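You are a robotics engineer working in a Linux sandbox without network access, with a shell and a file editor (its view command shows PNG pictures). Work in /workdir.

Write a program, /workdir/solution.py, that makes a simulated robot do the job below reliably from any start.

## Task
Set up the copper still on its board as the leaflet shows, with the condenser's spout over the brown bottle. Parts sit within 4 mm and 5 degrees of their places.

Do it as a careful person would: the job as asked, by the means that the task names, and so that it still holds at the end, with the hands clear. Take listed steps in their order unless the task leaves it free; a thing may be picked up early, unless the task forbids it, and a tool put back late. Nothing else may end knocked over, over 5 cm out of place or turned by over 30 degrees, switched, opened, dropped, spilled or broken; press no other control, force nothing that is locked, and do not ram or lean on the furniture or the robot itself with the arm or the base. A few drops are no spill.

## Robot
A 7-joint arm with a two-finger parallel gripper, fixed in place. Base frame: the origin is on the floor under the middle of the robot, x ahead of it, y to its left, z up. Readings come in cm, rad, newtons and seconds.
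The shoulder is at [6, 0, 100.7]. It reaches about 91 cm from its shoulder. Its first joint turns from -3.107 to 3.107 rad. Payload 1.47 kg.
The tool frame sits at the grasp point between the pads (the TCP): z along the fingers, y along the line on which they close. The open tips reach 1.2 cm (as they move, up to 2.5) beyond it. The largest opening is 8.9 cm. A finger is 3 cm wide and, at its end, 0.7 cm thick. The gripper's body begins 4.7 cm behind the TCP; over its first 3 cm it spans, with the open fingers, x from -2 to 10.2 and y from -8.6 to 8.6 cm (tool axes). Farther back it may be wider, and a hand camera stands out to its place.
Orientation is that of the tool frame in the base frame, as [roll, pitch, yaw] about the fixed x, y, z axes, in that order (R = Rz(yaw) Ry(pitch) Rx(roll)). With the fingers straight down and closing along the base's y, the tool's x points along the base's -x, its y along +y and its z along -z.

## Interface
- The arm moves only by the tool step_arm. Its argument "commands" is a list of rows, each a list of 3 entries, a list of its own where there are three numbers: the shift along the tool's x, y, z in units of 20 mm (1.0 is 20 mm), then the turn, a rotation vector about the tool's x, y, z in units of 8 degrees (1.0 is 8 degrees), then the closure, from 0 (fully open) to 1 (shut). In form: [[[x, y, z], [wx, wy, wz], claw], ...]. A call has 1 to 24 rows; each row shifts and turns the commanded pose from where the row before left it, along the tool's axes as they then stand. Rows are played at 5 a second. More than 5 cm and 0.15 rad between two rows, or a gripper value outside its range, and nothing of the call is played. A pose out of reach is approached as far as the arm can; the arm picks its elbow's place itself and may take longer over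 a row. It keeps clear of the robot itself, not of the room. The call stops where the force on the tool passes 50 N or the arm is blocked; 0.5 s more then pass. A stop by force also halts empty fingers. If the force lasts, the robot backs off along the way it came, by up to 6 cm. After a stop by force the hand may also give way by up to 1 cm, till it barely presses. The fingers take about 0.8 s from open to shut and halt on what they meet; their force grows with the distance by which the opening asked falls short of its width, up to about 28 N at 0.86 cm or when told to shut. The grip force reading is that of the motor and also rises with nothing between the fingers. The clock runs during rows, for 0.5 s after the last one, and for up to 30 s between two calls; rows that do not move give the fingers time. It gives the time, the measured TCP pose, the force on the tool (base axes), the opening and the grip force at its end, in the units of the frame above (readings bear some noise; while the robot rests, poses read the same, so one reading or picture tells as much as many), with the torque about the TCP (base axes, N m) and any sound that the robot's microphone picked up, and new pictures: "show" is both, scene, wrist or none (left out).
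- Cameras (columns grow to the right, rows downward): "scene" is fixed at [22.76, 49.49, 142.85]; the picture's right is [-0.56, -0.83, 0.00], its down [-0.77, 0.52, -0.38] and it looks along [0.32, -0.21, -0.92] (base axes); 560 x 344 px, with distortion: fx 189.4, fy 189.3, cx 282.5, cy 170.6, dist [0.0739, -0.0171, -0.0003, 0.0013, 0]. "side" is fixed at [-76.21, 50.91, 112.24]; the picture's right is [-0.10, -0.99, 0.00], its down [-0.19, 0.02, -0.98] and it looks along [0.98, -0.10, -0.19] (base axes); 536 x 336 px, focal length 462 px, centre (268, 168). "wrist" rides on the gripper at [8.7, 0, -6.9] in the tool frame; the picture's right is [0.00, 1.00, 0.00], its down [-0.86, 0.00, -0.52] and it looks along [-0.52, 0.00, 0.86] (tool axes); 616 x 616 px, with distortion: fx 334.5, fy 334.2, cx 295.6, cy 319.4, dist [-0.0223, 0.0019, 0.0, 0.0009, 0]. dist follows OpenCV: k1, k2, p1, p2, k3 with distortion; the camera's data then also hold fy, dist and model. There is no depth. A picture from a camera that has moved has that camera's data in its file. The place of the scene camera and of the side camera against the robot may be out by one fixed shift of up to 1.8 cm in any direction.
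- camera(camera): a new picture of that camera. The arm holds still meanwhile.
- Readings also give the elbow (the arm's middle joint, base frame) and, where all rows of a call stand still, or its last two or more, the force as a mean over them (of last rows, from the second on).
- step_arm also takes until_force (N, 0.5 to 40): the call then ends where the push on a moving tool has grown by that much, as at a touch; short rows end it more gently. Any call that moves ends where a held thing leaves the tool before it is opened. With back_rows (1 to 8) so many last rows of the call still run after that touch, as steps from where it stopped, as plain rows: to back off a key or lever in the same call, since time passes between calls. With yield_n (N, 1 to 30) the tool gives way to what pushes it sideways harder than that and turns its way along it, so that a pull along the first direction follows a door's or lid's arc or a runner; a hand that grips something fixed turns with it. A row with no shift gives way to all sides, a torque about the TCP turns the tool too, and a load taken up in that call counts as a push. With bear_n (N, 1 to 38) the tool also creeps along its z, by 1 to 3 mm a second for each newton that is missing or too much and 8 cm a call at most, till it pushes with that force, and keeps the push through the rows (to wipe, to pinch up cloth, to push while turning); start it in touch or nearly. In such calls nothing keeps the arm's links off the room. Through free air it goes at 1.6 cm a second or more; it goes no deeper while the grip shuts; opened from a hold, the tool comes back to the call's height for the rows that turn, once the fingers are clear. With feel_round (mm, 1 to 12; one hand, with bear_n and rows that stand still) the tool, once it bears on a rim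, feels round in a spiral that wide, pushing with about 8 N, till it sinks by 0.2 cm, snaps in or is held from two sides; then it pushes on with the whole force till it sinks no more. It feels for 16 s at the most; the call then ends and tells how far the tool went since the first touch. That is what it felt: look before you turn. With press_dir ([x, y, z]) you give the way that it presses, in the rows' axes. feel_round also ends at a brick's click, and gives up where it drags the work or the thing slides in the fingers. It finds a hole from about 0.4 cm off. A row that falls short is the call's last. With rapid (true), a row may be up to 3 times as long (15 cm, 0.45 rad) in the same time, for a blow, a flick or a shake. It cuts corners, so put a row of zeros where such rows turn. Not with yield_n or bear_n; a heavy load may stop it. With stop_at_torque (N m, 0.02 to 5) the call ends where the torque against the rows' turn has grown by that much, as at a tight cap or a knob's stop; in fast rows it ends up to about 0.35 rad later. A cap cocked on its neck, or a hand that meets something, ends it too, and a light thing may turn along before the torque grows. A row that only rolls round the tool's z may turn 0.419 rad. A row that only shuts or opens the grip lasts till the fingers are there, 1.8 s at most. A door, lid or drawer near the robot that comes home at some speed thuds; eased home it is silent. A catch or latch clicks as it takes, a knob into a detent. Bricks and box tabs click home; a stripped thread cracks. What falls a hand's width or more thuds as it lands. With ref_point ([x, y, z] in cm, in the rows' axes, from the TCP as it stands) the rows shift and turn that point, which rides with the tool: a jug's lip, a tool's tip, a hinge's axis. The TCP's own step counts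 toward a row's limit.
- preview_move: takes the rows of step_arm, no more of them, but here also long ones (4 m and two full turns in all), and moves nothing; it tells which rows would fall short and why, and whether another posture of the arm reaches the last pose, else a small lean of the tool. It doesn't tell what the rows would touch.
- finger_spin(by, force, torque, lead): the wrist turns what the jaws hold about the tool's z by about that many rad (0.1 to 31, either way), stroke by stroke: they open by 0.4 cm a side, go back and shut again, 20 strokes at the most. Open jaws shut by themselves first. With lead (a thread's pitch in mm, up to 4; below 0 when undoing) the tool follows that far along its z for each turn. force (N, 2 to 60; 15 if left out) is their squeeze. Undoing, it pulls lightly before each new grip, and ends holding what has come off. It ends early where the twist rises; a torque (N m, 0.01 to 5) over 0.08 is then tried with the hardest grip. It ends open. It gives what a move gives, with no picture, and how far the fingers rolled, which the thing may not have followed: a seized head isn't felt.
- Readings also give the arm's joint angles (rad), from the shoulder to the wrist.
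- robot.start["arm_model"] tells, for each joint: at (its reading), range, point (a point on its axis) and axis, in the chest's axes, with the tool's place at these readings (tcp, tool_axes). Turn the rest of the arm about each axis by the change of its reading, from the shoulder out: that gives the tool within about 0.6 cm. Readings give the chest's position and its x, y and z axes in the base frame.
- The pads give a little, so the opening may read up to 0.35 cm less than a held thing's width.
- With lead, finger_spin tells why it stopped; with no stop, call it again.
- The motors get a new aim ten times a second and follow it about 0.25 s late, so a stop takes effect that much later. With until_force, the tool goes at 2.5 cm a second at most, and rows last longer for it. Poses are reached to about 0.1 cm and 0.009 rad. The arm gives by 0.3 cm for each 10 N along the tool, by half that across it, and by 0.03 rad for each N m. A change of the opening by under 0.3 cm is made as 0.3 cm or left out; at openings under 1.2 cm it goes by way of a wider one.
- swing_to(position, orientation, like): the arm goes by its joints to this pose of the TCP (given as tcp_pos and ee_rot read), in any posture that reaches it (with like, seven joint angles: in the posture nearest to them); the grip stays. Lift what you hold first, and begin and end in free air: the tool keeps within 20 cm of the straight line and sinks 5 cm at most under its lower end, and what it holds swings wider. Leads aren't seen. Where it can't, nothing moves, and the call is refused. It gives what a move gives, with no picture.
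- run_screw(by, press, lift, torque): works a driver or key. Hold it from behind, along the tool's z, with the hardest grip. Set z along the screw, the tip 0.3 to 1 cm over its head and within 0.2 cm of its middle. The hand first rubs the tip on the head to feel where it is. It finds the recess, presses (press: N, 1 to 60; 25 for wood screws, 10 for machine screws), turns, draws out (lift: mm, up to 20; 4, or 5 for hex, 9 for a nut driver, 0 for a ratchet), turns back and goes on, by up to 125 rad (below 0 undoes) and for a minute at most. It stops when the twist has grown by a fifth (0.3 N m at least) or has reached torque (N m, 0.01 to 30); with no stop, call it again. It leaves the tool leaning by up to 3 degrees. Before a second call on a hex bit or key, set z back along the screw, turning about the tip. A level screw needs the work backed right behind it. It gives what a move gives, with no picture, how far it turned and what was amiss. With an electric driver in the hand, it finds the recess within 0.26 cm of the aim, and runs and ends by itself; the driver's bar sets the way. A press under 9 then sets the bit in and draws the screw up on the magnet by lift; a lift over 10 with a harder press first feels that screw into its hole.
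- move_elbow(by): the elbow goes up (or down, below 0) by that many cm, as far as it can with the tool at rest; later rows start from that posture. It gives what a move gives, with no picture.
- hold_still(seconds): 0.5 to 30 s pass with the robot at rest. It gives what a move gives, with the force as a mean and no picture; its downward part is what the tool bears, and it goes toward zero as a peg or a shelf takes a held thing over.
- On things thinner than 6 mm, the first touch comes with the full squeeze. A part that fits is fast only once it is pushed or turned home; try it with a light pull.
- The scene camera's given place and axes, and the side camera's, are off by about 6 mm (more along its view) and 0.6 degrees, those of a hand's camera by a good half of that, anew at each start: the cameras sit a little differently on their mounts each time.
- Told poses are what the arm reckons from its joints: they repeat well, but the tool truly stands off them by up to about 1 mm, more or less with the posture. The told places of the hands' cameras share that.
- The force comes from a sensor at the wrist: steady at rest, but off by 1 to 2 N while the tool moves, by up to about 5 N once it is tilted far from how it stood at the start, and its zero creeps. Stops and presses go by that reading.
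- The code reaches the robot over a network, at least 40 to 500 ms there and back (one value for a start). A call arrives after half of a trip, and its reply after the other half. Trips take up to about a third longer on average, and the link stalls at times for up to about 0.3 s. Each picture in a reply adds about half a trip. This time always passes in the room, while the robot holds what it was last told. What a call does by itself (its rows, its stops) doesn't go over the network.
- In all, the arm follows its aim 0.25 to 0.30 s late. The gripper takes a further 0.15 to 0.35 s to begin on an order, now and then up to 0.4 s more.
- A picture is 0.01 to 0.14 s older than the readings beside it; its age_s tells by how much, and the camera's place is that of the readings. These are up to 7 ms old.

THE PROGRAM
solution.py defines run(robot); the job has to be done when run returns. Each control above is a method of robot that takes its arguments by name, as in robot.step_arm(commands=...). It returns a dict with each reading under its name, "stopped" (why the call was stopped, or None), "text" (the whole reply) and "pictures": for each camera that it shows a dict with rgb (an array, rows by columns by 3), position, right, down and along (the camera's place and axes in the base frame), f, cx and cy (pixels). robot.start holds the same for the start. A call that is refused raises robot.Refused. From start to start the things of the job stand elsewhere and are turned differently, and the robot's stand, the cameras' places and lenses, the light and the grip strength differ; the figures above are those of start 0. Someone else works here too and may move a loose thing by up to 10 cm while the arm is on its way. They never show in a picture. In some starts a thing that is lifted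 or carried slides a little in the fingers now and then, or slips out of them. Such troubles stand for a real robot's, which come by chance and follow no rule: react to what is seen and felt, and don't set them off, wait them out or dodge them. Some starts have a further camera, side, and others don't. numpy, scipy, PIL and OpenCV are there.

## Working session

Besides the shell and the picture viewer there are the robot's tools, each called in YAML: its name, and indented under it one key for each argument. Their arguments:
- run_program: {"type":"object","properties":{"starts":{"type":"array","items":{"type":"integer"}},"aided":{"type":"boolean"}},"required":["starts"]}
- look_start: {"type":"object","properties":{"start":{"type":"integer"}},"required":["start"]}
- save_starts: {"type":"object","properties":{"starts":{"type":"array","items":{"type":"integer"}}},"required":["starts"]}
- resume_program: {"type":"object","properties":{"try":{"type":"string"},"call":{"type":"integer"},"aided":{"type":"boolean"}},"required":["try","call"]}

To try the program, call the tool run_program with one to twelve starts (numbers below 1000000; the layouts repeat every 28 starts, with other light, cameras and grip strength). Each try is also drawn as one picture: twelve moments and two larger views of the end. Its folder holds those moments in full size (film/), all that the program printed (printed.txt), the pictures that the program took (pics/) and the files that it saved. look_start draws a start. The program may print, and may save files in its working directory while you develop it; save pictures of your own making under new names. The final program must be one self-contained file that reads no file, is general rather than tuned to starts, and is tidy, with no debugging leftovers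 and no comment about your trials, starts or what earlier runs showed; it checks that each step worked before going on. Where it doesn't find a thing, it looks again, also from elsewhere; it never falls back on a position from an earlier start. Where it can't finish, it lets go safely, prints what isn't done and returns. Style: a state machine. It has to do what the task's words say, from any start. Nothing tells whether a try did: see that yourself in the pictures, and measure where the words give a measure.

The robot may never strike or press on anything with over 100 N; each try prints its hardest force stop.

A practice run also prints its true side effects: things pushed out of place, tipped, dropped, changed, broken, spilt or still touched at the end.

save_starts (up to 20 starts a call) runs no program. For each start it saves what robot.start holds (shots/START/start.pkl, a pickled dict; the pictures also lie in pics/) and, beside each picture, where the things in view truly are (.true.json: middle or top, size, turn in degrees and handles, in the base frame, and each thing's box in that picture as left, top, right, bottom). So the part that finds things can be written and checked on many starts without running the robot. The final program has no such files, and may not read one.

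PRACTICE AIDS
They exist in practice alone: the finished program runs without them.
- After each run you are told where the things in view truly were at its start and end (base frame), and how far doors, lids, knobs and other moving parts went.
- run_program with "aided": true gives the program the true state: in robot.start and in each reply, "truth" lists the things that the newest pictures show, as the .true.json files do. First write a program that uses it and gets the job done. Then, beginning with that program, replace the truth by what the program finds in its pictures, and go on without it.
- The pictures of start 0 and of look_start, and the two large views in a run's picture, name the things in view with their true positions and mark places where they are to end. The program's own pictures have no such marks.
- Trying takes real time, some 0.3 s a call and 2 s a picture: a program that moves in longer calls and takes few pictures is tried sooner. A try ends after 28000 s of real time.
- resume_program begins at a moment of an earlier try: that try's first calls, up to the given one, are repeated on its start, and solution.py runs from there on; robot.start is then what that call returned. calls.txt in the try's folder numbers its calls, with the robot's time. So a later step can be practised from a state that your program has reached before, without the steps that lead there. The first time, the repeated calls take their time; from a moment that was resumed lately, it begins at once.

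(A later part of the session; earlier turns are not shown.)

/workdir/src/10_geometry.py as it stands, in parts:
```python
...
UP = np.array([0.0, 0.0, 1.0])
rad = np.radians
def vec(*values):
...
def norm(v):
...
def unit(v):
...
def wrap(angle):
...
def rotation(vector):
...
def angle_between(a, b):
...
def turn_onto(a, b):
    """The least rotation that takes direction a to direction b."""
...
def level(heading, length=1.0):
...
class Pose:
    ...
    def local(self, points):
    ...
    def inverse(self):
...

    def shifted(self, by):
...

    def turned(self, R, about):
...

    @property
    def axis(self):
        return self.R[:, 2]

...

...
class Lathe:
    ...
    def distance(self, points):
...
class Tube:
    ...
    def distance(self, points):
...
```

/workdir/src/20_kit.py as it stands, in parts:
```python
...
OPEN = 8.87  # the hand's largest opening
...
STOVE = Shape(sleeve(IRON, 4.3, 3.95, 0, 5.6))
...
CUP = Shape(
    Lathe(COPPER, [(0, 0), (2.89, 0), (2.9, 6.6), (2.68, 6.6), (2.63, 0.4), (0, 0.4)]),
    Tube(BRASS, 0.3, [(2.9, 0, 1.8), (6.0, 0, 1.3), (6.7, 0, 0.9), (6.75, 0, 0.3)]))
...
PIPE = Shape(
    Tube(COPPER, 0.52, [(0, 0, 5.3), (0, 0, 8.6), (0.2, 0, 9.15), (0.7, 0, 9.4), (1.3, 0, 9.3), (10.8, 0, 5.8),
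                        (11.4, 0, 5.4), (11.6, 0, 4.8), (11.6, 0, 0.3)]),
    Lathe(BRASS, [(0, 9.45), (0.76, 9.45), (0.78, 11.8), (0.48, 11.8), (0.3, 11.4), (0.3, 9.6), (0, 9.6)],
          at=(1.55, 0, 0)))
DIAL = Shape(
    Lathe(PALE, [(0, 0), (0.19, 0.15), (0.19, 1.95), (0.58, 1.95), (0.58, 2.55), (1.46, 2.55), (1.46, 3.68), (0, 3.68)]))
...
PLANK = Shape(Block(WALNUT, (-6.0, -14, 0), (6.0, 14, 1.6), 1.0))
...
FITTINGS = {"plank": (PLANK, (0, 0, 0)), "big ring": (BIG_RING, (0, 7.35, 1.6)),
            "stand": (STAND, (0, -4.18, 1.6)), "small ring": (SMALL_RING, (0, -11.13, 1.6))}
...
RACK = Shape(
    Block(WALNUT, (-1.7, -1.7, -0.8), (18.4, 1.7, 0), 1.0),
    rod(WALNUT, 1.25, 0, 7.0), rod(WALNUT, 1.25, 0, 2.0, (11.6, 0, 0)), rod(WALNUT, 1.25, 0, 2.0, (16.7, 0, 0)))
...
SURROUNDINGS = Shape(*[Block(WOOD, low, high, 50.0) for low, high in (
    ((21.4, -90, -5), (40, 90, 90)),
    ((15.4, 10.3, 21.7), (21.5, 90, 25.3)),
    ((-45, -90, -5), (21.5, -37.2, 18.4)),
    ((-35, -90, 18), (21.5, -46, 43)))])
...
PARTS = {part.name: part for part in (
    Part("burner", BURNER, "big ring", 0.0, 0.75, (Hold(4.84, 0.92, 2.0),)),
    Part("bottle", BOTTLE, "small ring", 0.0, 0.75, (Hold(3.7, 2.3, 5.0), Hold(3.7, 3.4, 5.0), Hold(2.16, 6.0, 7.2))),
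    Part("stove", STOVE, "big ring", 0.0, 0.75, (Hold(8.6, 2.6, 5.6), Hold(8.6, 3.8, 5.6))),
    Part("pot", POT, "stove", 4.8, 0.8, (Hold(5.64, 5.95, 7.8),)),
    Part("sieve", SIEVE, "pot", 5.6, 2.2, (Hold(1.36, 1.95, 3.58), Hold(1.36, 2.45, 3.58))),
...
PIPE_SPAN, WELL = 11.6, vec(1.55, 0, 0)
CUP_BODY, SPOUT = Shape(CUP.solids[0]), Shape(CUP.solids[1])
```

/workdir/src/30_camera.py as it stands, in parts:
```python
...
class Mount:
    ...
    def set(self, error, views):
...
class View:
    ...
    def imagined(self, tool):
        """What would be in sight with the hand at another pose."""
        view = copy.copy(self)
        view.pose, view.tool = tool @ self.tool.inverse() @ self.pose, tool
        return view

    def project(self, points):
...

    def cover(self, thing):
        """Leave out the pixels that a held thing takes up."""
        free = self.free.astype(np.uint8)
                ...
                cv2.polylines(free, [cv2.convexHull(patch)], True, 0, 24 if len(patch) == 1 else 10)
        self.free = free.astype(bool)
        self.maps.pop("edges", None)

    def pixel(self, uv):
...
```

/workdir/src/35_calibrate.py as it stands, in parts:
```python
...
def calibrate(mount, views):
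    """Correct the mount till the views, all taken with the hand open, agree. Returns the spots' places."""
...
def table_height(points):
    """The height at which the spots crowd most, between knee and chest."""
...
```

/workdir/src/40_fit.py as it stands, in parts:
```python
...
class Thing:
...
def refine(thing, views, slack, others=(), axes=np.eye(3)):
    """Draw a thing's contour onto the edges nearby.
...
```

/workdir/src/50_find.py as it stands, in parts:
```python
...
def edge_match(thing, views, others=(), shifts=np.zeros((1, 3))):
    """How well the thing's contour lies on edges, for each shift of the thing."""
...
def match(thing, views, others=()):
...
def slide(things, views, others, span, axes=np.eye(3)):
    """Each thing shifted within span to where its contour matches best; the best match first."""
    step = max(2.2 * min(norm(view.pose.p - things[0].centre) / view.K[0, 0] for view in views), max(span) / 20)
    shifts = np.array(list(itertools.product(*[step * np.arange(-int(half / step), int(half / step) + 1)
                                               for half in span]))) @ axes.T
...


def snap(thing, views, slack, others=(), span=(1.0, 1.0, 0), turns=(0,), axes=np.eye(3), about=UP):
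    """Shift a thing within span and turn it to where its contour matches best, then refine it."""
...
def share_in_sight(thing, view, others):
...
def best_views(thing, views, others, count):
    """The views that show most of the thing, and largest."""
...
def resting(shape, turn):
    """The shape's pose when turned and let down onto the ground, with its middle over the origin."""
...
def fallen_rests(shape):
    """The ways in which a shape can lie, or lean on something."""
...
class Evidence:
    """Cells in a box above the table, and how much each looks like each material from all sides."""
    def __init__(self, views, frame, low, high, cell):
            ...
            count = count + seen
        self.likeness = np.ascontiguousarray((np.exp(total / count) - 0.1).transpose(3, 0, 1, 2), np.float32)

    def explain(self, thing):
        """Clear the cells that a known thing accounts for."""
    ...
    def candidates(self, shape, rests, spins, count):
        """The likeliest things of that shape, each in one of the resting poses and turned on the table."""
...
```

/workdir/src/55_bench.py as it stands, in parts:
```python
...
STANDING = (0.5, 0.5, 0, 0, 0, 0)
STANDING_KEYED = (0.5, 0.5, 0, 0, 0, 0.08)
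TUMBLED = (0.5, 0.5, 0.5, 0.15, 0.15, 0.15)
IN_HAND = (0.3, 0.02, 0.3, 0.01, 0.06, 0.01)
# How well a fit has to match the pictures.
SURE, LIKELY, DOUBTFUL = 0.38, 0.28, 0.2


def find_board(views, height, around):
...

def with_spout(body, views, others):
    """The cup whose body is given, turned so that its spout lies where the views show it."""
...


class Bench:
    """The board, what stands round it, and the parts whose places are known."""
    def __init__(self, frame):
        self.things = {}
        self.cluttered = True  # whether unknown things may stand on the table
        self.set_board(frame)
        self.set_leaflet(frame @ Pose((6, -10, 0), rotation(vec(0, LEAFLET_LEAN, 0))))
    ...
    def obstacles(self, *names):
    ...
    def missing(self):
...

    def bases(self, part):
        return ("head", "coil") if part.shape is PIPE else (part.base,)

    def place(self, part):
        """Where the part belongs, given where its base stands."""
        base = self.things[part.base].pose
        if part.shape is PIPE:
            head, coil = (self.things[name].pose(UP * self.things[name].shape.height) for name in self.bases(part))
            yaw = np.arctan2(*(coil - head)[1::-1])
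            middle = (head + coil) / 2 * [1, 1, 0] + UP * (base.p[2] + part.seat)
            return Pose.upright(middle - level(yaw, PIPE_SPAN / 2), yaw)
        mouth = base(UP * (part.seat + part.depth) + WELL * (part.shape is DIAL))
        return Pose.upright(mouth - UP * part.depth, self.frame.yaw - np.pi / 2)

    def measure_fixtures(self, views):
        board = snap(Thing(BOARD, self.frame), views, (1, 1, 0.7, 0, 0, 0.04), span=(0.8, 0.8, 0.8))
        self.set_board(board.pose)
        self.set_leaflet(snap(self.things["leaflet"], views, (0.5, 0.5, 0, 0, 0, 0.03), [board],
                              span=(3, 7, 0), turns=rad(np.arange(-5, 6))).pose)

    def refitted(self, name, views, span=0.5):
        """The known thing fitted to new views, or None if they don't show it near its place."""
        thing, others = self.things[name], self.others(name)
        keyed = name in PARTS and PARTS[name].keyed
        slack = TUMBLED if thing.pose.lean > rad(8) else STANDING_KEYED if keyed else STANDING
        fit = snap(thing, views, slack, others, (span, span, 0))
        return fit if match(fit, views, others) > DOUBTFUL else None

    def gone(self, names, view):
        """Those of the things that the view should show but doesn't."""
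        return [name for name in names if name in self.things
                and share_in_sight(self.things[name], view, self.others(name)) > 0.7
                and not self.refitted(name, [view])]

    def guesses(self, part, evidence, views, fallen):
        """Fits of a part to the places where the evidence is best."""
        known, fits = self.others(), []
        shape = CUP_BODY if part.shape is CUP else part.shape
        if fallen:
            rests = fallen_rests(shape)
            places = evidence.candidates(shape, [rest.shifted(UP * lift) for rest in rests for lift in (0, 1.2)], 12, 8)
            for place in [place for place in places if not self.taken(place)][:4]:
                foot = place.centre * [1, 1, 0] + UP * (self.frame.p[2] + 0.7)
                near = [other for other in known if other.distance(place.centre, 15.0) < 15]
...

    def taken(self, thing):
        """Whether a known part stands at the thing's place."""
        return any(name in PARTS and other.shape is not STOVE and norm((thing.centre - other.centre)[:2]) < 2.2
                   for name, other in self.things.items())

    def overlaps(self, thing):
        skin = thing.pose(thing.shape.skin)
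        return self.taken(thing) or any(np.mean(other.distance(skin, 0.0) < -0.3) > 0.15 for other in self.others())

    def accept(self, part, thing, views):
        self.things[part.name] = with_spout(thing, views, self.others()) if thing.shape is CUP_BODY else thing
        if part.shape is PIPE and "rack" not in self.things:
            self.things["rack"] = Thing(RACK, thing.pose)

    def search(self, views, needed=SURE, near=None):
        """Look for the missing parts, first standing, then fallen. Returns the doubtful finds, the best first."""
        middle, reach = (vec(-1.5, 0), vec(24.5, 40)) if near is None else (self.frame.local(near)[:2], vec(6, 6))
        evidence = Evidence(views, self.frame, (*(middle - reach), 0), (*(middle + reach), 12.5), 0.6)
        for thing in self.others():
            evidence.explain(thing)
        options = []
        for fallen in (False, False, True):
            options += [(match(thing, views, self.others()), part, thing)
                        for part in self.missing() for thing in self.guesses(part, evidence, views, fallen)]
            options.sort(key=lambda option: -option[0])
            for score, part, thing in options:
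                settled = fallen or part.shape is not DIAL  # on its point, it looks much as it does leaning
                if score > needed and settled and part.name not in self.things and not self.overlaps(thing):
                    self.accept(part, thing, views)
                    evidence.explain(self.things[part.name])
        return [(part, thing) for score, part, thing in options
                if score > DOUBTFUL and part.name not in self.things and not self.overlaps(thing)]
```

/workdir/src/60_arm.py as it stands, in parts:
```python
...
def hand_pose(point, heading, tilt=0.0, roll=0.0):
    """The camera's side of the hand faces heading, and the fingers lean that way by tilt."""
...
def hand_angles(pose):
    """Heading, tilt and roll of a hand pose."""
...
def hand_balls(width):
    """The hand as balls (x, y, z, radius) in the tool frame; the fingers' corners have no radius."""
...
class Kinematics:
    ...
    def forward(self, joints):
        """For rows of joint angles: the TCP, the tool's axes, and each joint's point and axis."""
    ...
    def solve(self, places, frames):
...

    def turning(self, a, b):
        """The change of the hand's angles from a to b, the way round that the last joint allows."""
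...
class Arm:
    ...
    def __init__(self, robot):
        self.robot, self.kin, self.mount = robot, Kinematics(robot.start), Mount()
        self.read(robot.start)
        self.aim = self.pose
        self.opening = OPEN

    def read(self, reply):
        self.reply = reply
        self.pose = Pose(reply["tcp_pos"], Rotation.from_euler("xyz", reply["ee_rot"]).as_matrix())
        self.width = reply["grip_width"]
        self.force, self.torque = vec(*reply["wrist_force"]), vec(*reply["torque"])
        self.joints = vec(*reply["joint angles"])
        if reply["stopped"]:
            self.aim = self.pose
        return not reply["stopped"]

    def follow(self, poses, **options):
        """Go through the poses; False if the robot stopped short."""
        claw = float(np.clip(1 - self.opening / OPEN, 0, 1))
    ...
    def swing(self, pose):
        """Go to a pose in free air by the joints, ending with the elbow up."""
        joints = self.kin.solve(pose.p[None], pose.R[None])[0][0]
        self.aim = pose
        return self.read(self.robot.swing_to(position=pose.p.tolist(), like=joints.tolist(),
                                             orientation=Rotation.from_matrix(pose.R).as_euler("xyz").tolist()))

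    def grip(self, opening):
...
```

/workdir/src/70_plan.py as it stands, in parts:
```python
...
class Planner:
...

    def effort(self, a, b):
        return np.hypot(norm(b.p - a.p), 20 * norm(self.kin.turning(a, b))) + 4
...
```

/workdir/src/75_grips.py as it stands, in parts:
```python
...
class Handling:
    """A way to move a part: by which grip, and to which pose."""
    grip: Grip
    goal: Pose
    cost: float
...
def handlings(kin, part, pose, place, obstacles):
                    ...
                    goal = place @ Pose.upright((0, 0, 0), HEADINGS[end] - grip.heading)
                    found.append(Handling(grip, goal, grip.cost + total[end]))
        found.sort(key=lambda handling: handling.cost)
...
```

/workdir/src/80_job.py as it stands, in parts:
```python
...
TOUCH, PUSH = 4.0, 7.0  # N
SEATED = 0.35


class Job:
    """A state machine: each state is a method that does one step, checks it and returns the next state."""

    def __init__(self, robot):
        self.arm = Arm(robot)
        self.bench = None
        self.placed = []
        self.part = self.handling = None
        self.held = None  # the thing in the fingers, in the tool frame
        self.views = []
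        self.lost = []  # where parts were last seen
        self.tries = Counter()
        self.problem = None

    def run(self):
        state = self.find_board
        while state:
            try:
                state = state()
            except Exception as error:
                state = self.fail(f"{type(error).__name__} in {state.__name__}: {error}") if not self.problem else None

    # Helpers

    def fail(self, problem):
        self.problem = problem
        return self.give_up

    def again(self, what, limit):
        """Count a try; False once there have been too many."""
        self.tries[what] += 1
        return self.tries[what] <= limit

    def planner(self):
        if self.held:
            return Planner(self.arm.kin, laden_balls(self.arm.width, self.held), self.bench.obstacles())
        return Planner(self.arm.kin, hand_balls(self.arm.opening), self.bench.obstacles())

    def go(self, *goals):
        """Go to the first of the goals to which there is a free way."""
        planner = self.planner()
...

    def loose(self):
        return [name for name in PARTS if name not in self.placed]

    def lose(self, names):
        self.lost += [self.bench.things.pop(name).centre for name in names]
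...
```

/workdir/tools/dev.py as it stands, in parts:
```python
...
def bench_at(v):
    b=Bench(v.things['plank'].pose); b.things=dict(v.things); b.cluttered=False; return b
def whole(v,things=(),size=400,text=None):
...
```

```bash
cd /workdir; python - <<'E'
def sub(p,*pairs):
    s=open(p).read()
    for a,b in pairs:
        assert s.count(a)==1,(p,a,s.count(a)); s=s.replace(a,b)
    open(p,'w').write(s)
sub('src/50_find.py',
("""    step = max(2.2 * min(norm(view.pose.p - things[0].centre) / view.K[0, 0] for view in views), max(span) / 20)
""","""    pixel = min(norm(view.pose.p - things[0].centre) / view.K[0, 0] for view in views)
    step = max(2.2 * pixel, max(span) / (6 if min(span) else 20))
"""),
("""        self.likeness = np.ascontiguousarray((np.exp(total / count) - 0.1).transpose(3, 0, 1, 2), np.float32)
""","""        likeness = (np.exp(total / count) - 0.1) * np.clip(count / 2 - 0.25, 0, 1) ** 2
        self.likeness = np.ascontiguousarray(likeness.transpose(3, 0, 1, 2), np.float32)
"""))
sub('src/60_arm.py',
("""        self.read(robot.start)
        self.aim = self.pose
        self.opening = OPEN

    def read(self, reply):
        self.reply = reply
        self.pose = Pose(reply["tcp_pos"], Rotation.from_euler("xyz", reply["ee_rot"]).as_matrix())
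        self.width = reply["grip_width"]
        self.force, self.torque = vec(*reply["wrist_force"]), vec(*reply["torque"])
        self.joints = vec(*reply["joint angles"])
        if reply["stopped"]:
            self.aim = self.pose
        return not reply["stopped"]
""","""        self.opening = OPEN
        self.aim = None  # the commanded pose, from which the next row counts
        self.read(robot.start)

    def read(self, reply):
        \"\"\"Take in a reply; False if the hand isn't where it was sent.\"\"\"
        self.pose = Pose(reply["tcp_pos"], Rotation.from_euler("xyz", reply["ee_rot"]).as_matrix())
        self.width, self.joints = reply["grip_width"], vec(*reply["joint angles"])
        leeway = 0.35 + 0.1 * norm(vec(*reply["wrist_force"]))
        if self.aim is None or reply["stopped"] or not self.pose.near(self.aim, leeway, 0.1 * leeway):
            self.aim = self.pose
            return False
        return True
"""),
("""        joints = self.kin.solve(pose.p[None], pose.R[None])[0][0]
        self.aim = pose
        return self.read(self.robot.swing_to(position=pose.p.tolist(), like=joints.tolist(),
                                             orientation=Rotation.from_matrix(pose.R).as_euler("xyz").tolist()))
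""","""        try:
            reply = self.robot.swing_to(position=pose.p.tolist(), like=self.kin.posture(pose).tolist(),
                                        orientation=Rotation.from_matrix(pose.R).as_euler("xyz").tolist())
        except self.robot.Refused:
            return False
        self.aim = pose
        return self.read(reply)
"""),
("""    def turning(self, a, b):""","""    def posture(self, pose):
        return self.solve(pose.p[None], pose.R[None])[0][0]

    def turning(self, a, b):"""))
sub('src/10_geometry.py',
("""    @property
    def axis(self):""","""    def near(self, other, distance, angle):
        return norm(self.p - other.p) < distance and Rotation.from_matrix(self.R.T @ other.R).magnitude() < angle

    @property
    def axis(self):"""))
sub('src/70_plan.py',
("""    def effort(self, a, b):""","""    def may_swing(self, joints, pose):
        \"\"\"Whether the hand stays clear, and much as it points, while the joints go to their proper posture.\"\"\"
        poses = [Pose(*each) for each in zip(*self.kin.forward(np.linspace(joints, self.kin.posture(pose), 12))[:2])]
        return self.gaps(poses).min() > 2.5 and max(angle_between(each.axis, pose.axis) for each in poses) < rad(30)

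    def effort(self, a, b):"""))

p='src/55_bench.py'; s=open(p).read()
a=s.index('    def place(self, part):'); b=s.index('    def measure_fixtures')
s=s[:a]+'''    def place(self, part):
        """Where the part belongs, given where its base stands."""
        base = self.things[part.base].pose
        if part.shape is PIPE:
            head, coil = (self.things[name].pose(UP * self.things[name].shape.height) for name in self.bases(part))
            yaw = np.arctan2(*(coil - head)[1::-1])
            middle = (head + coil) / 2 * [1, 1, 0] + UP * (base.p[2] + part.seat)
            return Pose.upright(middle - level(yaw, PIPE_SPAN / 2), yaw)
        if part.shape is DIAL:
            return Pose.upright(base(WELL + UP * part.seat))
        root, foot = part.base, base(UP * part.seat)
        while root in PARTS:
            root = PARTS[root].base
        off = (self.things[root].pose.p - foot) * [1, 1, 0]  # the play in each joint serves to keep the stack plumb
        return Pose.upright(foot + unit(off) * min(norm(off), PLAY), self.frame.yaw - np.pi / 2)

    def in_place(self, part):
        pose, place = self.things[part.name].pose, self.place(part)
        off, turn = pose.p - place.p, abs(wrap(pose.yaw - place.yaw)) * part.keyed
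        return norm(off[:2]) < 0.55 and abs(off[2]) < 0.4 and pose.lean < rad(5) and turn < rad(3.5)

    def with_placed(self, names):
        """The bench as it will be with these parts in their places."""
        bench = copy.copy(self)
        bench.things = dict(self.things)
        for name in names:
            bench.things[name] = Thing(PARTS[name].shape, bench.place(PARTS[name]))
        return bench

    def free_spots(self, part, robot):
        """Poses at which the part can wait without being in the way, the best first."""
        if part.shape is PIPE:
            return [self.things["rack"].pose]
        spots = self.frame(list(itertools.product(np.arange(-17, 14, 2.5), np.arange(-31, 32, 2.5), [0])))
        above = spots[:, None] + UP * vec(1.5, 5, 9, 15, 23)[:, None]
        around = self.others(part.name) + self.with_placed(PARTS).others() + [Thing(SURROUNDINGS, self.frame)]
        room = np.min([thing.distance(above, 11.0).min(1) for thing in around], 0)
        order = np.argsort(0.2 * np.abs(norm((spots - robot)[:, :2]) - 55) - room)
        return [Pose(spots[i]) for i in order if room[i] > norm(part.shape.skin[:, :2]).max() + 1.5]

'''+s[b:]
a=s.index('    def refitted('); b=s.index('    def taken(')
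s=s[:a]+'''    def refitted(self, name, views):
        """The known thing fitted to new views, or None if they don't show it near its place."""
        thing, others = self.things[name], self.others(name)
        keyed = name in PARTS and PARTS[name].keyed
        slack = TUMBLED if thing.pose.lean > rad(1) else STANDING_KEYED if keyed else STANDING
        fit = snap(thing, views, slack, others, (0.5, 0.5, 0))
        return fit if match(fit, views, others) > DOUBTFUL else None

    def relocated(self, name, views):
        """As refitted, for views from several sides and a part that may have come to rest askew or on something."""
        thing, others = self.things[name], self.others(name)
        turns = [np.zeros(3)] + [level(way, lean) for way in rad(np.arange(0, 360, 45)) for lean in rad([10, 20])]
        rough = [Thing(thing.shape, thing.pose.turned(rotation(turn), thing.centre)) for turn in turns]
        fits = [tumble(guess, views, others) for guess in slide(rough, views, others, (1.0, 1.0, 1.0))[:4]]
        fit, plain = max(fits, key=lambda fit: match(fit, views, others)), self.refitted(name, views)
        needed = 1.07 * match(plain, views, others) if plain else DOUBTFUL
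        return fit if match(fit, views, others) > needed else plain

    def gone(self, names, views):
        """Those of the things that the views should show but don't."""
        showing = {name: [view for view in views if share_in_sight(self.things[name], view, self.others(name)) > 0.7]
                   for name in names if name in self.things}
        return [name for name, own in showing.items() if own and not self.refitted(name, own)]

    def standing_guesses(self, part, evidence, views):
        """Fits of an upright part where the evidence is best, and at its place."""
        known, shape = self.others(), CUP_BODY if part.shape is CUP else part.shape
        if shape is PIPE:
            rough = evidence.candidates(PIPE, [Pose(UP * -RACK.bounds.box[0, 2])], 60, 3)
            fits = [snap(thing, views, STANDING_KEYED, known, turns=rad([-3, 0, 3])) for thing in rough]
        else:
            rough = evidence.candidates(shape, [Pose()], 1, 6)
            rough += [thing for thing in evidence.candidates(shape, [Pose(UP * PLANK.height)], 1, 6)
                      if self.things["plank"].distance(thing.pose.p, 1.0) < 0.3]
            fits = [snap(thing, views, STANDING, known) for thing in rough]
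        if all(name in self.fixed for name in self.bases(part)):
            fits.append(snap(Thing(shape, self.place(part)), views, STANDING, known, span=(0.3, 0.3, 0)))
        return fits

    def fallen_guesses(self, part, evidence, views):
        """Fits of a part that may lie, lean or rest on something, where the evidence is best."""
        shape, fits = CUP_BODY if part.shape is CUP else part.shape, []
        rests = [resting(shape, np.zeros(3))] + fallen_rests(shape)
        places = evidence.candidates(shape, [rest.shifted(UP * lift) for rest in rests for lift in (0, 1.2)], 12, 8)
        for place in [place for place in places if not self.taken(place)][:4]:
            foot = place.centre * [1, 1, 0] + UP * (self.frame.p[2] + 0.7)
            near = [other for other in self.others() if other.distance(place.centre, 15.0) < 15]
            rough = [Thing(shape, Pose.upright(foot, yaw) @ rest) for rest in rests for yaw in rad(np.arange(0, 360, 20))
                     if yaw == 0 or shape is PIPE or np.sin(rest.lean) > 0.1]
            fits += [tumble(thing, views, near)
                     for thing in slide(rough, best_views(place, views, near, 3), near, (1.5, 1.5, 0.9))[:6]]
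        return fits

'''+s[b:]
a=s.index('    def taken(')
s=s[:a]+'''    def taken(self, thing):
        """Whether a loose part is known to stand at the thing's place."""
        return any(name in PARTS and name not in self.fixed and other.shape is not STOVE
                   and norm((thing.centre - other.centre)[:2]) < 2.2 for name, other in self.things.items())

    def overlaps(self, thing):
        skin = thing.pose(thing.shape.skin)
        return self.taken(thing) or any(np.mean(other.distance(skin, 0.0) < -0.3) > 0.15 for other in self.others())

    def accept(self, part, thing, views):
        self.things[part.name] = with_spout(thing, views, self.others()) if thing.shape is CUP_BODY else thing
        if part.shape is PIPE and "rack" not in self.things:
            self.things["rack"] = Thing(RACK, thing.pose)

    def search(self, views, needed=SURE, near=None):
        """Look for the missing parts, first standing, then fallen. Returns the doubtful finds, the best first."""
        middle, reach = (vec(-1.5, 0), vec(24.5, 40)) if near is None else (self.frame.local(near)[:2], vec(6, 6))
        evidence = Evidence(views, self.frame, (*(middle - reach), 0), (*(middle + reach), 12.5), 0.6)
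        for thing in self.others():
            evidence.explain(thing)
        options = []
        for guesses in (self.standing_guesses, self.standing_guesses, self.fallen_guesses):
            for part in self.missing():
                options += [(match(thing, views, self.others()) * (1 - 0.04 * thing.pose.lean), part, thing)
                            for thing in guesses(part, evidence, views)]
            options.sort(key=lambda option: -option[0])
            for score, part, thing in options:
                ripe = part.shape is not DIAL or guesses == self.fallen_guesses  # it looks much the same leaning
                if score > needed and ripe and part.name not in self.things and not self.overlaps(thing):
                    self.accept(part, thing, views)
                    evidence.explain(self.things[part.name])
        return [(part, thing) for score, part, thing in options
                if score > DOUBTFUL and part.name not in self.things and not self.overlaps(thing)]
'''
s=s.replace('''        self.things = {}
''','''        self.things = {}
        self.fixed = set(FITTINGS)  # what is in its place for good
''').replace('''    def bases(self, part):''','''    def loose(self):
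        return [name for name in PARTS if name not in self.fixed]

    def bases(self, part):''').replace('''def with_spout(''','''def tumble(thing, views, others):
    """The thing refined in every way; it is taken to be upright if it all but is."""
    fit = refine(refine(thing, views, TUMBLED, others), views, TUMBLED, others)
    if fit.pose.lean > rad(5):
        return fit
    upright = Thing(fit.shape, fit.pose.turned(turn_onto(fit.pose.axis, UP), fit.centre))
    return refine(upright, views, PERCHED, others)


def with_spout(''').replace('''TUMBLED = (''','''PERCHED = (0.3, 0.3, 0.3, 0, 0, 0.03)
TUMBLED = (''').replace('''SURE, LIKELY, DOUBTFUL = 0.38, 0.28, 0.2
''','''SURE, LIKELY, DOUBTFUL = 0.38, 0.28, 0.2
PLAY = 0.08  # how far a part may be set off the middle of its base
''').replace("IN_HAND = (0.3, 0.02, 0.3, 0.01, 0.06, 0.01)","IN_HAND = (0.3, 0.03, 0.3, 0.003, 0.02, 0.003)\nUNMOVED = (0.03, 0.03, 0.03, 0, 0, 0)")
open(p,'w').write(s)

p='src/80_job.py'; s=open(p).read()
s=s[:s.index('class Job:')]+'''class Job:
    """A state machine: each state is a method that does one step, checks it and returns the next state."""

    def __init__(self, robot):
        self.arm = Arm(robot)
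        self.kin = self.arm.kin
        self.bench = None
        self.part = self.grip = self.goal = None  # what is being moved, how, and where to
        self.parking = False  # whether the goal is only a spot on the table
        self.held = None  # the thing in the fingers, in the tool frame
        self.views = []
        self.lost = []  # where parts were last seen
        self.shaken = {"thermometer"}  # parts that may not stand upright
        self.vetted = {}  # parts, as they stood, that will still be within reach at their turn
        self.tries = Counter()
        self.problem = None

    def run(self):
        state = self.find_board
        while state:
            try:
                state = state()
            except Exception as error:
                state = self.fail(f"{type(error).__name__} in {state.__name__}: {error}")

    # Helpers

    def again(self, what, limit):
        """Count a try; False once there have been too many."""
        self.tries[what] += 1
        return self.tries[what] <= limit

    def fail(self, problem):
        self.problem = self.problem or problem
        return self.give_up if self.again("give up", 3) else self.report

    def lose(self, names):
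        """Forget where these parts are, and with them all that stood on them."""
        bench, names = self.bench, set(names)
        for name, part in PARTS.items():
            if name in names or (name in bench.fixed and names.intersection(bench.bases(part))):
                names.add(name)
                bench.fixed.discard(name)
                self.lost.append(bench.things.pop(name).centre)
        self.shaken |= names
        return self.look_again

    def planner(self):
        balls = laden_balls(self.arm.width, self.held) if self.held else hand_balls(self.arm.opening)
        return Planner(self.kin, balls, self.bench.obstacles())

    def go(self, *goals):
        """Go to the first of the goals to which there is a free way; False if the hand didn't get there."""
        arm, planner = self.arm, self.planner()
        ways = (planner.route(arm.aim, goal, margin) for margin in (2.0, 0.8) for goal in goals)
        way = next(filter(None, ways), [])
        for stop in way:
            if abs(arm.joints[2]) > TWISTED and planner.may_swing(arm.joints, arm.aim):
                arm.swing(arm.aim)
            if not self.intact() or not arm.travel([stop]):
                return False
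        return bool(way)

    def look_at(self, target, distance, heading, tilt):
        """A list with a picture of the target, empty if the hand finds no place to take it from."""
        return [self.arm.look()] if self.go(*self.planner().vantages(target, distance, heading, tilt)[:4]) else []

    def look_round(self, target, distance):
        bearing = self.kin.azimuth(target)
        return sum((self.look_at(target, distance, bearing + rad(turn), rad(tilt))
                    for turn, tilt in ((-70, 5), (0, 45), (70, 5))), [])

    def standoff(self, hand):
        """The pose from which the hand comes in to the part, or to which it leaves."""
        bench, name = self.bench, self.part.name
        slant = descents(self.kin, [hand], self.grip.hold, bench.things[name], bench.obstacles(name))[1][0]
        return backed(hand, STANDOFF, slant)

    def held_thing(self, hand):
        return Thing(self.held.shape, hand @ self.held.pose)

    def intact(self):
        """False if the fingers have lost what they held."""
        return not self.held or abs(self.arm.width - self.grip.hold.width + 0.1) < 0.6

    def gauge(self, views):
        """Note it if the views show that the part has slid in the fingers."""
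        riding = [view.imagined(Pose()) for view in views]
        fit = snap(self.held, riding, IN_HAND, span=(1.0, 0, 1.2))
        if edge_match(fit, riding)[0] > 1.3 * edge_match(refine(self.held, riding, UNMOVED), riding)[0]:
            self.held = fit

    def seated_hand(self):
        """The hand's pose when what it holds is at its goal."""
        place = self.goal if self.parking else self.bench.place(self.part)
        return Pose.upright(place.p, (place if self.part.keyed else self.goal).yaw) @ self.held.pose.inverse()

    # Finding things

    def find_board(self):
        arm, kin = self.arm, self.kin
        if not self.again("board", len(LOOKOUTS)):
            return self.fail("the board is nowhere to be seen")
        high = kin.shoulder[2] + 17
        arm.travel([arm.aim.shifted(UP * max(high - arm.aim.p[2], 0))])
        turns = LOOKOUTS[self.tries["board"] - 1]
        for turn in sorted(turns, reverse=bool(kin.azimuth(arm.aim.p) > turns[1])):
            arm.swing(hand_pose(kin.around(turn, 44, high), turn, rad(31)))
            self.views.append(arm.look())
        height = table_height(calibrate(arm.mount, self.views))
        frame = height and find_board(self.views, height, kin.around(turns[1], 45, 0))
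        if not frame:
            return self.find_board
        self.bench = Bench(frame)
        return self.survey

    def survey(self):
        bench, first = self.bench, not self.tries["survey"]
        stops = SURVEYS[self.tries["survey"] % len(SURVEYS)]
        self.tries["survey"] += 1
        bench.cluttered, views = True, []
        if (bench.frame.local(self.arm.aim.p)[1] > 0) != (stops[0][1] > 0):
            stops = stops[::-1]
        for x, y, heading, tilt in stops:
            views += self.look_at(bench.frame((x, y, 3)), 34, bench.frame.yaw + rad(heading), rad(tilt))
        if first:
            calibrate(self.arm.mount, self.views + views)
            bench.measure_fixtures(self.views + views)
        self.views = views
        return self.identify

    def look_again(self):
        """Look round the places where parts were last seen."""
        bench, places = self.bench, self.lost
        if not self.again("lost", 15):
            return self.fail("parts keep getting lost")
        bench.cluttered, self.lost, self.views = True, [], []
        self.go(backed(self.arm.aim, 4), self.arm.aim.shifted(UP * 2))
        self.arm.grip(OPEN)
        for i, place in enumerate(places):
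            if all(norm((place - other)[:2]) > 8 for other in places[:i]):
                self.views += self.look_round(place * [1, 1, 0] + UP * (bench.frame.p[2] + 4), 32)
        gone = bench.gone(PARTS, self.views)
        if gone:
            self.lose(gone)
            self.lost = []
        return self.identify

    def identify(self):
        """Find the missing parts in the last pictures, and look closely at the doubtful ones."""
        bench, seen = self.bench, []
        for part, thing in bench.search(self.views):
            if part.name not in bench.things and len(seen) < 4 and all(norm(thing.centre - p) > 3 for p in seen):
                seen.append(thing.centre)
                bench.search(self.look_round(thing.centre, 25), LIKELY, thing.centre)
        if bench.missing() and self.again(("missing", bench.missing()[0].name), 2):
            return self.survey
        bench.cluttered, self.views = False, []
        return self.choose

    # Deciding

    def best_handling(self, bench, name, places):
        """The best way to move a part to the first of the places to which there is one, or None."""
        found = (handlings(self.kin, PARTS[name], bench.things[name].pose, place, bench.obstacles(name))
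                 for place in places)
        return next((options[0] for options in found if options), None)

    def way_to_park(self, bench, name):
        return self.best_handling(bench, name, bench.free_spots(PARTS[name], self.kin.shoulder)[:9:4])

    def rescue(self):
        """A handling that moves a part away before the growing still shuts it in, or None."""
        bench, loose = self.bench, self.bench.loose()
        for turn, name in enumerate(loose):
            thing = bench.things.get(name)
            if turn and thing and self.vetted.get(name) is not thing and bench.things["plank"].distance(thing.centre, 9) < 9:
                future = bench.with_placed(loose[:turn])
                later = self.best_handling(future, name, [future.place(PARTS[name])])
                if later and later.cost < HARD:
                    self.vetted[name] = thing
                    continue
                now = self.way_to_park(bench, name)
                if now and not (later and later.cost < now.cost + 1) and self.again(("rescue", name), 3):
                    return now
        return None

    def make_room(self, name):
        """A handling that parks the part for a new grip, or else a neighbour that is in the hand's way."""
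        bench = self.bench
        found = self.way_to_park(bench, name)
        neighbours = [other for other in bench.loose() if other != name and other in bench.things]
        for other in sorted(neighbours, key=lambda other: norm(bench.things[other].centre - bench.things[name].centre))[:3]:
            if not found and self.way_to_park(bench.without(other), name):
                found = self.way_to_park(bench, other)
        return found

    def choose(self):
        bench = self.bench
        if self.problem:
            return self.give_up
        if not bench.loose():
            return self.inspect
        part = PARTS[bench.loose()[0]]
        if part.name not in bench.things:
            return self.fail(f"the {part.name} is nowhere to be seen")
        if bench.in_place(part):
            bench.fixed.add(part.name)
            return self.choose
        if not self.again(part.name, 10):
            return self.fail(f"the {part.name} doesn't get to its place")
        rescue, direct = self.rescue(), None
        lying = bench.things[part.name].pose.lean > rad(25) and part.shape not in (PIPE, DIAL)
        if not rescue and not lying:
            direct = self.best_handling(bench, part.name, [bench.place(part)])
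        handling = rescue or direct or self.make_room(part.name)
        if not handling:
            return self.fail(f"the hand has no room to take the {part.name}")
        self.part, self.grip, self.goal, self.parking = handling.part, handling.grip, handling.goal, not direct
        return self.approach

    # Moving a part

    def approach(self):
        """Come near in two steps, and see each time that the part and its neighbours are where they were."""
        arm, bench, name = self.arm, self.bench, self.part.name
        thing, arm.opening = bench.things[name], self.grip.hold.opening
        heading, tilt, _ = hand_angles(thing.pose @ self.grip.hand)
        views = self.look_at(thing.centre, 27, heading + rad(30), max(tilt, rad(10)))
        if name in self.shaken:
            views += self.look_at(thing.centre, 22, heading - rad(60), rad(40))
        gone = bench.gone(bench.loose(), views[-1:])
        if gone:
            return self.lose(gone)
        if name in self.shaken and views:
            bench.things[name] = bench.relocated(name, views) or thing
            if angle_between(bench.things[name].pose.axis, thing.pose.axis) > rad(7) and self.again(("askew", name), 3):
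                return self.choose
        if not self.go(self.standoff(bench.things[name].pose @ self.grip.hand)):
            return self.lose([name])
        self.views = views + [arm.look()]
        return self.reach if self.confirm() else self.lose([name])

    def confirm(self):
        """Whether the newest view shows the part where it was; its pose is then refined by all the views."""
        bench, name = self.bench, self.part.name
        fit = bench.refitted(name, self.views[-1:]) and bench.refitted(name, self.views)
        bench.things[name] = fit or bench.things[name]
        return bool(fit)

    def reach(self):
        """Bring the open fingers round the part."""
        arm = self.arm
        hand = self.bench.things[self.part.name].pose @ self.grip.hand
        outside = self.standoff(hand)
        if arm.travel([outside]) and arm.creep(hand, 0.4, TOUCH):
            self.views.append(arm.look())
            if self.confirm():
                return self.grasp
        arm.travel([outside], 1.5)
        return self.lose([self.part.name])

    def grasp(self):
        arm, hold, name = self.arm, self.grip.hold, self.part.name
        arm.grip(hold.width + 0.5)
        arm.grip(hold.width - 1.1)
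        if abs(arm.width - hold.width + 0.1) > 0.45:
            arm.grip(hold.opening)
            arm.travel([self.standoff(arm.aim)], 1.5)
            return self.lose([name])
        pose = arm.pose.inverse() @ self.bench.things.pop(name).pose
        middle = pose((hold.out, 0, (hold.low + hold.high) / 2))
        pose = pose.turned(turn_onto(pose.axis, pose.axis * [1, 0, 1]), middle)  # the pads square and centre it
        self.held = Thing(self.part.shape, pose.shifted(vec(0, -middle[1], 0)))
        return self.lift

    def lift(self):
        """Raise the part straight up till it is clear of what it stood on or in."""
        arm, planner = self.arm, self.planner()
        poses = [arm.aim.shifted(UP * rise) for rise in np.arange(0.8, self.part.depth + 1.7, 0.4)]
        gaps = np.minimum(planner.rate(poses)[0], 0.7)
        arm.creep(poses[int(np.argmax(gaps > gaps.max() - 0.05))], 0.4, 20)
        return self.dropped if not self.intact() else self.set_aside if self.parking else self.carry

    def dropped(self):
        self.lost.append(self.held_thing(self.arm.pose).centre)
        self.shaken.add(self.part.name)
        self.held = None
        self.arm.grip(self.grip.hold.opening)
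        return self.look_again

    def peeks(self, view, side):
        """Poses to one side of the part's place from which its base shows past it, the best first."""
        bench, planner = self.bench, self.planner()
        hover = planner.hover(self.seated_hand(), self.part.depth + 2)
        heading = hand_angles(hover)[0]
        poses = [hover.shifted(level(heading, -back) + level(heading + np.pi / 2, side * aside) + UP * up)
                 for back in (-3, 1, 5, 9) for aside in (3, 7) for up in (0, 4)]
        poses = [pose for pose, gap in zip(poses, planner.rate(poses, 0.3)[0]) if gap > 1.2]

        def worth(pose):
            shares = [share_in_sight(bench.things[name], view.imagined(pose), bench.others(name) + [self.held_thing(pose)])
                      for name in bench.bases(self.part)]
            return min(shares) - 0.02 * norm(pose.p - hover.p)
        return sorted(poses, key=worth, reverse=True)

    def carry(self):
        """Bring the part near its place, and take a picture of it and its base from either side."""
        if not self.again(("carry", self.part.name, self.tries[self.part.name]), 2):
            return self.set_aside
        views = []
        for side in (-1, 1):
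            arrived = self.go(*self.peeks(self.views[-1], side)[:3])
            if not self.intact():
                return self.dropped
            if arrived:
                views.append(self.arm.look())
        if not views:
            return self.carry
        self.views = views
        return self.align

    def align(self):
        """Measure how the part sits in the fingers and where its base stands."""
        bench = self.bench
        self.gauge(self.views[-1:])
        views = [view.without(self.held_thing(view.tool)) for view in self.views]
        for name in bench.bases(self.part):
            fit = bench.refitted(name, views)
            if not fit:
                self.doubted = name
                return self.carry
            bench.things[name] = fit
        return self.seat

    def set_aside(self):
        """Choose a spot on the table for the part in the fingers."""
        bench, part = self.bench, self.part
        if not self.again("set aside", 12):
            return self.fail(f"the {part.name} can't be put down")
        for spot in bench.free_spots(part, self.kin.shoulder)[:40:4]:
            goals = [spot @ Pose.upright((0, 0, 0), yaw) for yaw in HEADINGS[:1 if part.shape is PIPE else None]]
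            hands = [goal @ self.held.pose.inverse() for goal in goals]
            costs = descents(self.kin, hands, self.grip.hold, Thing(part.shape, spot), bench.obstacles())[0]
            costs += [0.005 * self.planner().effort(self.arm.aim, hand) for hand in hands]
            if np.isfinite(costs.min()):
                self.goal, self.parking = goals[costs.argmin()], True
                return self.seat
        return self.fail(f"there is no room for the {part.name}")

    def seat(self):
        """Lower the part till it bears. It is seated if it has gone in by its depth."""
        arm, depth = self.arm, self.part.depth
        hover = self.planner().hover(self.seated_hand(), depth + 2)
        if self.go(hover):
            for count, nudge in enumerate(NUDGES):
                aim = self.seated_hand().shifted(nudge)
                if arm.travel([aim.shifted(UP * (depth + (0.5 if count else 1.2)))], 1.2) and self.intact():
                    arm.creep(aim.shifted(UP * -0.6), 0.12, PUSH)
                if not self.intact():
                    return self.dropped
                if self.proud() and count % 4 == 0:
                    self.gauge([arm.look()])
                if not self.proud():
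                    return self.release
                arm.creep(arm.aim.shifted(UP * 0.6), 0.3, 20)
            arm.travel([hover])
        return self.dropped if not self.intact() else self.set_aside if self.parking else self.carry

    def proud(self):
        """Whether the part is higher than its seat."""
        return self.arm.pose.p[2] - self.seated_hand().p[2] > SEATED

    def release(self):
        arm = self.arm
        self.bench.things[self.part.name] = self.held_thing(self.seated_hand())
        self.held = None
        arm.grip(self.grip.hold.opening)
        arm.travel([self.standoff(arm.aim)], 1.5)
        return self.check

    def check(self):
        """See that the part stands where it was put; if that is in doubt, see from all sides how it stands."""
        bench, name = self.bench, self.part.name
        thing, views = bench.things[name], [self.arm.look()]
        fit = bench.refitted(name, views)
        if not fit or not fit.pose.near(thing.pose, 0.35, 0.05) or self.part.shape is CUP:
            fit = bench.relocated(name, views + self.look_round(thing.centre, 24))
        if not fit:
            return self.lose([name])
        bench.things[name] = fit
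        if fit.pose.lean < rad(1) and self.part.shape is not DIAL:
            self.shaken.discard(name)
        return self.choose

    # Ending

    def inspect(self):
        """Look the whole still over."""
        gone = self.bench.gone(PARTS, self.look_round(self.bench.frame((0, 1, 16)), 36))
        return self.lose(gone) if gone else self.withdraw

    def give_up(self):
        if self.held and self.tries["give up"] == 1:
            return self.set_aside
        if self.held:
            self.arm.creep(self.arm.aim.shifted(UP * (self.bench.frame.p[2] - self.arm.aim.p[2])), 0.4, TOUCH)
            self.held = None
            self.arm.grip(self.grip.hold.opening)
        return self.withdraw if self.bench else self.report

    def withdraw(self):
        kin = self.kin
        azimuth = kin.azimuth(self.bench.frame.p)
        self.go(hand_pose(kin.around(azimuth, 34, kin.shoulder[2] + 15), azimuth, rad(10)))
        return self.report

    def report(self):
        if self.problem:
            print(f"Not in place: {', '.join(self.bench.loose() if self.bench else PARTS)}. Reason: {self.problem}.")
        else:
            print("The still is set up.")
        return None
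'''
s=s.replace("SEATED = 0.35\n","SEATED = 0.35\nTWISTED = 0.3  # the upper arm's roll from which the elbow is set upright again\n")
s=s.replace("""                self.doubted = name
""","")
open(p,'w').write(s)
sub('src/55_bench.py',('''    def with_placed(self, names):
        """The bench as it will be with these parts in their places."""
        bench = copy.copy(self)
        bench.things = dict(self.things)
''','''    def without(self, *names):
        bench = copy.copy(self)
        bench.things = {name: thing for name, thing in self.things.items() if name not in names}
        return bench

    def with_placed(self, names):
        """The bench as it will be with these parts in their places."""
        bench = self.without(*names)
'''))
sub('src/75_grips.py',('''    grip: Grip
    goal''','''    part: Part
    grip: Grip
    goal'''),("Handling(grip, goal,","Handling(part, grip, goal,"))
sub('src/30_camera.py',('''    def cover(self, thing):
        """Leave out the pixels that a held thing takes up."""''','''    def without(self, thing):
        """The view less the pixels that a held thing takes up."""'''),
('''        self.free = free.astype(bool)
        self.maps.pop("edges", None)
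''','''        view = copy.copy(self)
        view.free, view.maps = free.astype(bool), {}
        return view
'''))
E
cat > tools/devtail.py <<'E'


# ---- development recorder (not part of the program)
import pickle, time, traceback
np.set_printoptions(precision=2, suppress=True, linewidth=200)
TRUE = dict(zip(PARTS, ['spirit burner','receiver bottle','stove ring','copper pot','herb sieve','herb column','onion head','condenser cup','cooling coil','swan neck pipe','dial thermometer']))
LOG = open('log.txt', 'w'); REC = dict(views=[], calls=[], truth={}); CUR = dict(state='', job=None)
def log(*a): print(*a, file=LOG, flush=True)
def true_foot(name):
    t = REC['truth'].get(TRUE.get(name))
    if not t: return None
    c = vec(*t['centre']); c[2] = t['foot_top_z'][0]
    return c - level(rad(t['yaw']), {'cup': 2.05, 'pipe': 5.8}.get(name, 0)), t.get('tilt'), t['yaw']
class Recorder:
    def __init__(self, robot): self.robot, self.start, self.Refused, self.n, self.t = robot, robot.start, robot.Refused, 0, 0; self.note(robot.start)
    def note(self, r):
        self.t = r.get('time_s', self.t)
        for t in r.get('truth') or []: REC['truth'][t['name']] = t
    def __getattr__(self, name):
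        def call(**k):
            try: r = getattr(self.robot, name)(**k)
            except self.Refused as e: log('    REFUSED', name, str(e)[:200]); raise
            self.n += 1; self.note(r); job = CUR['job']
            if name == 'camera':
                p = dict(r['pictures']['wrist']); p['rgb'] = None
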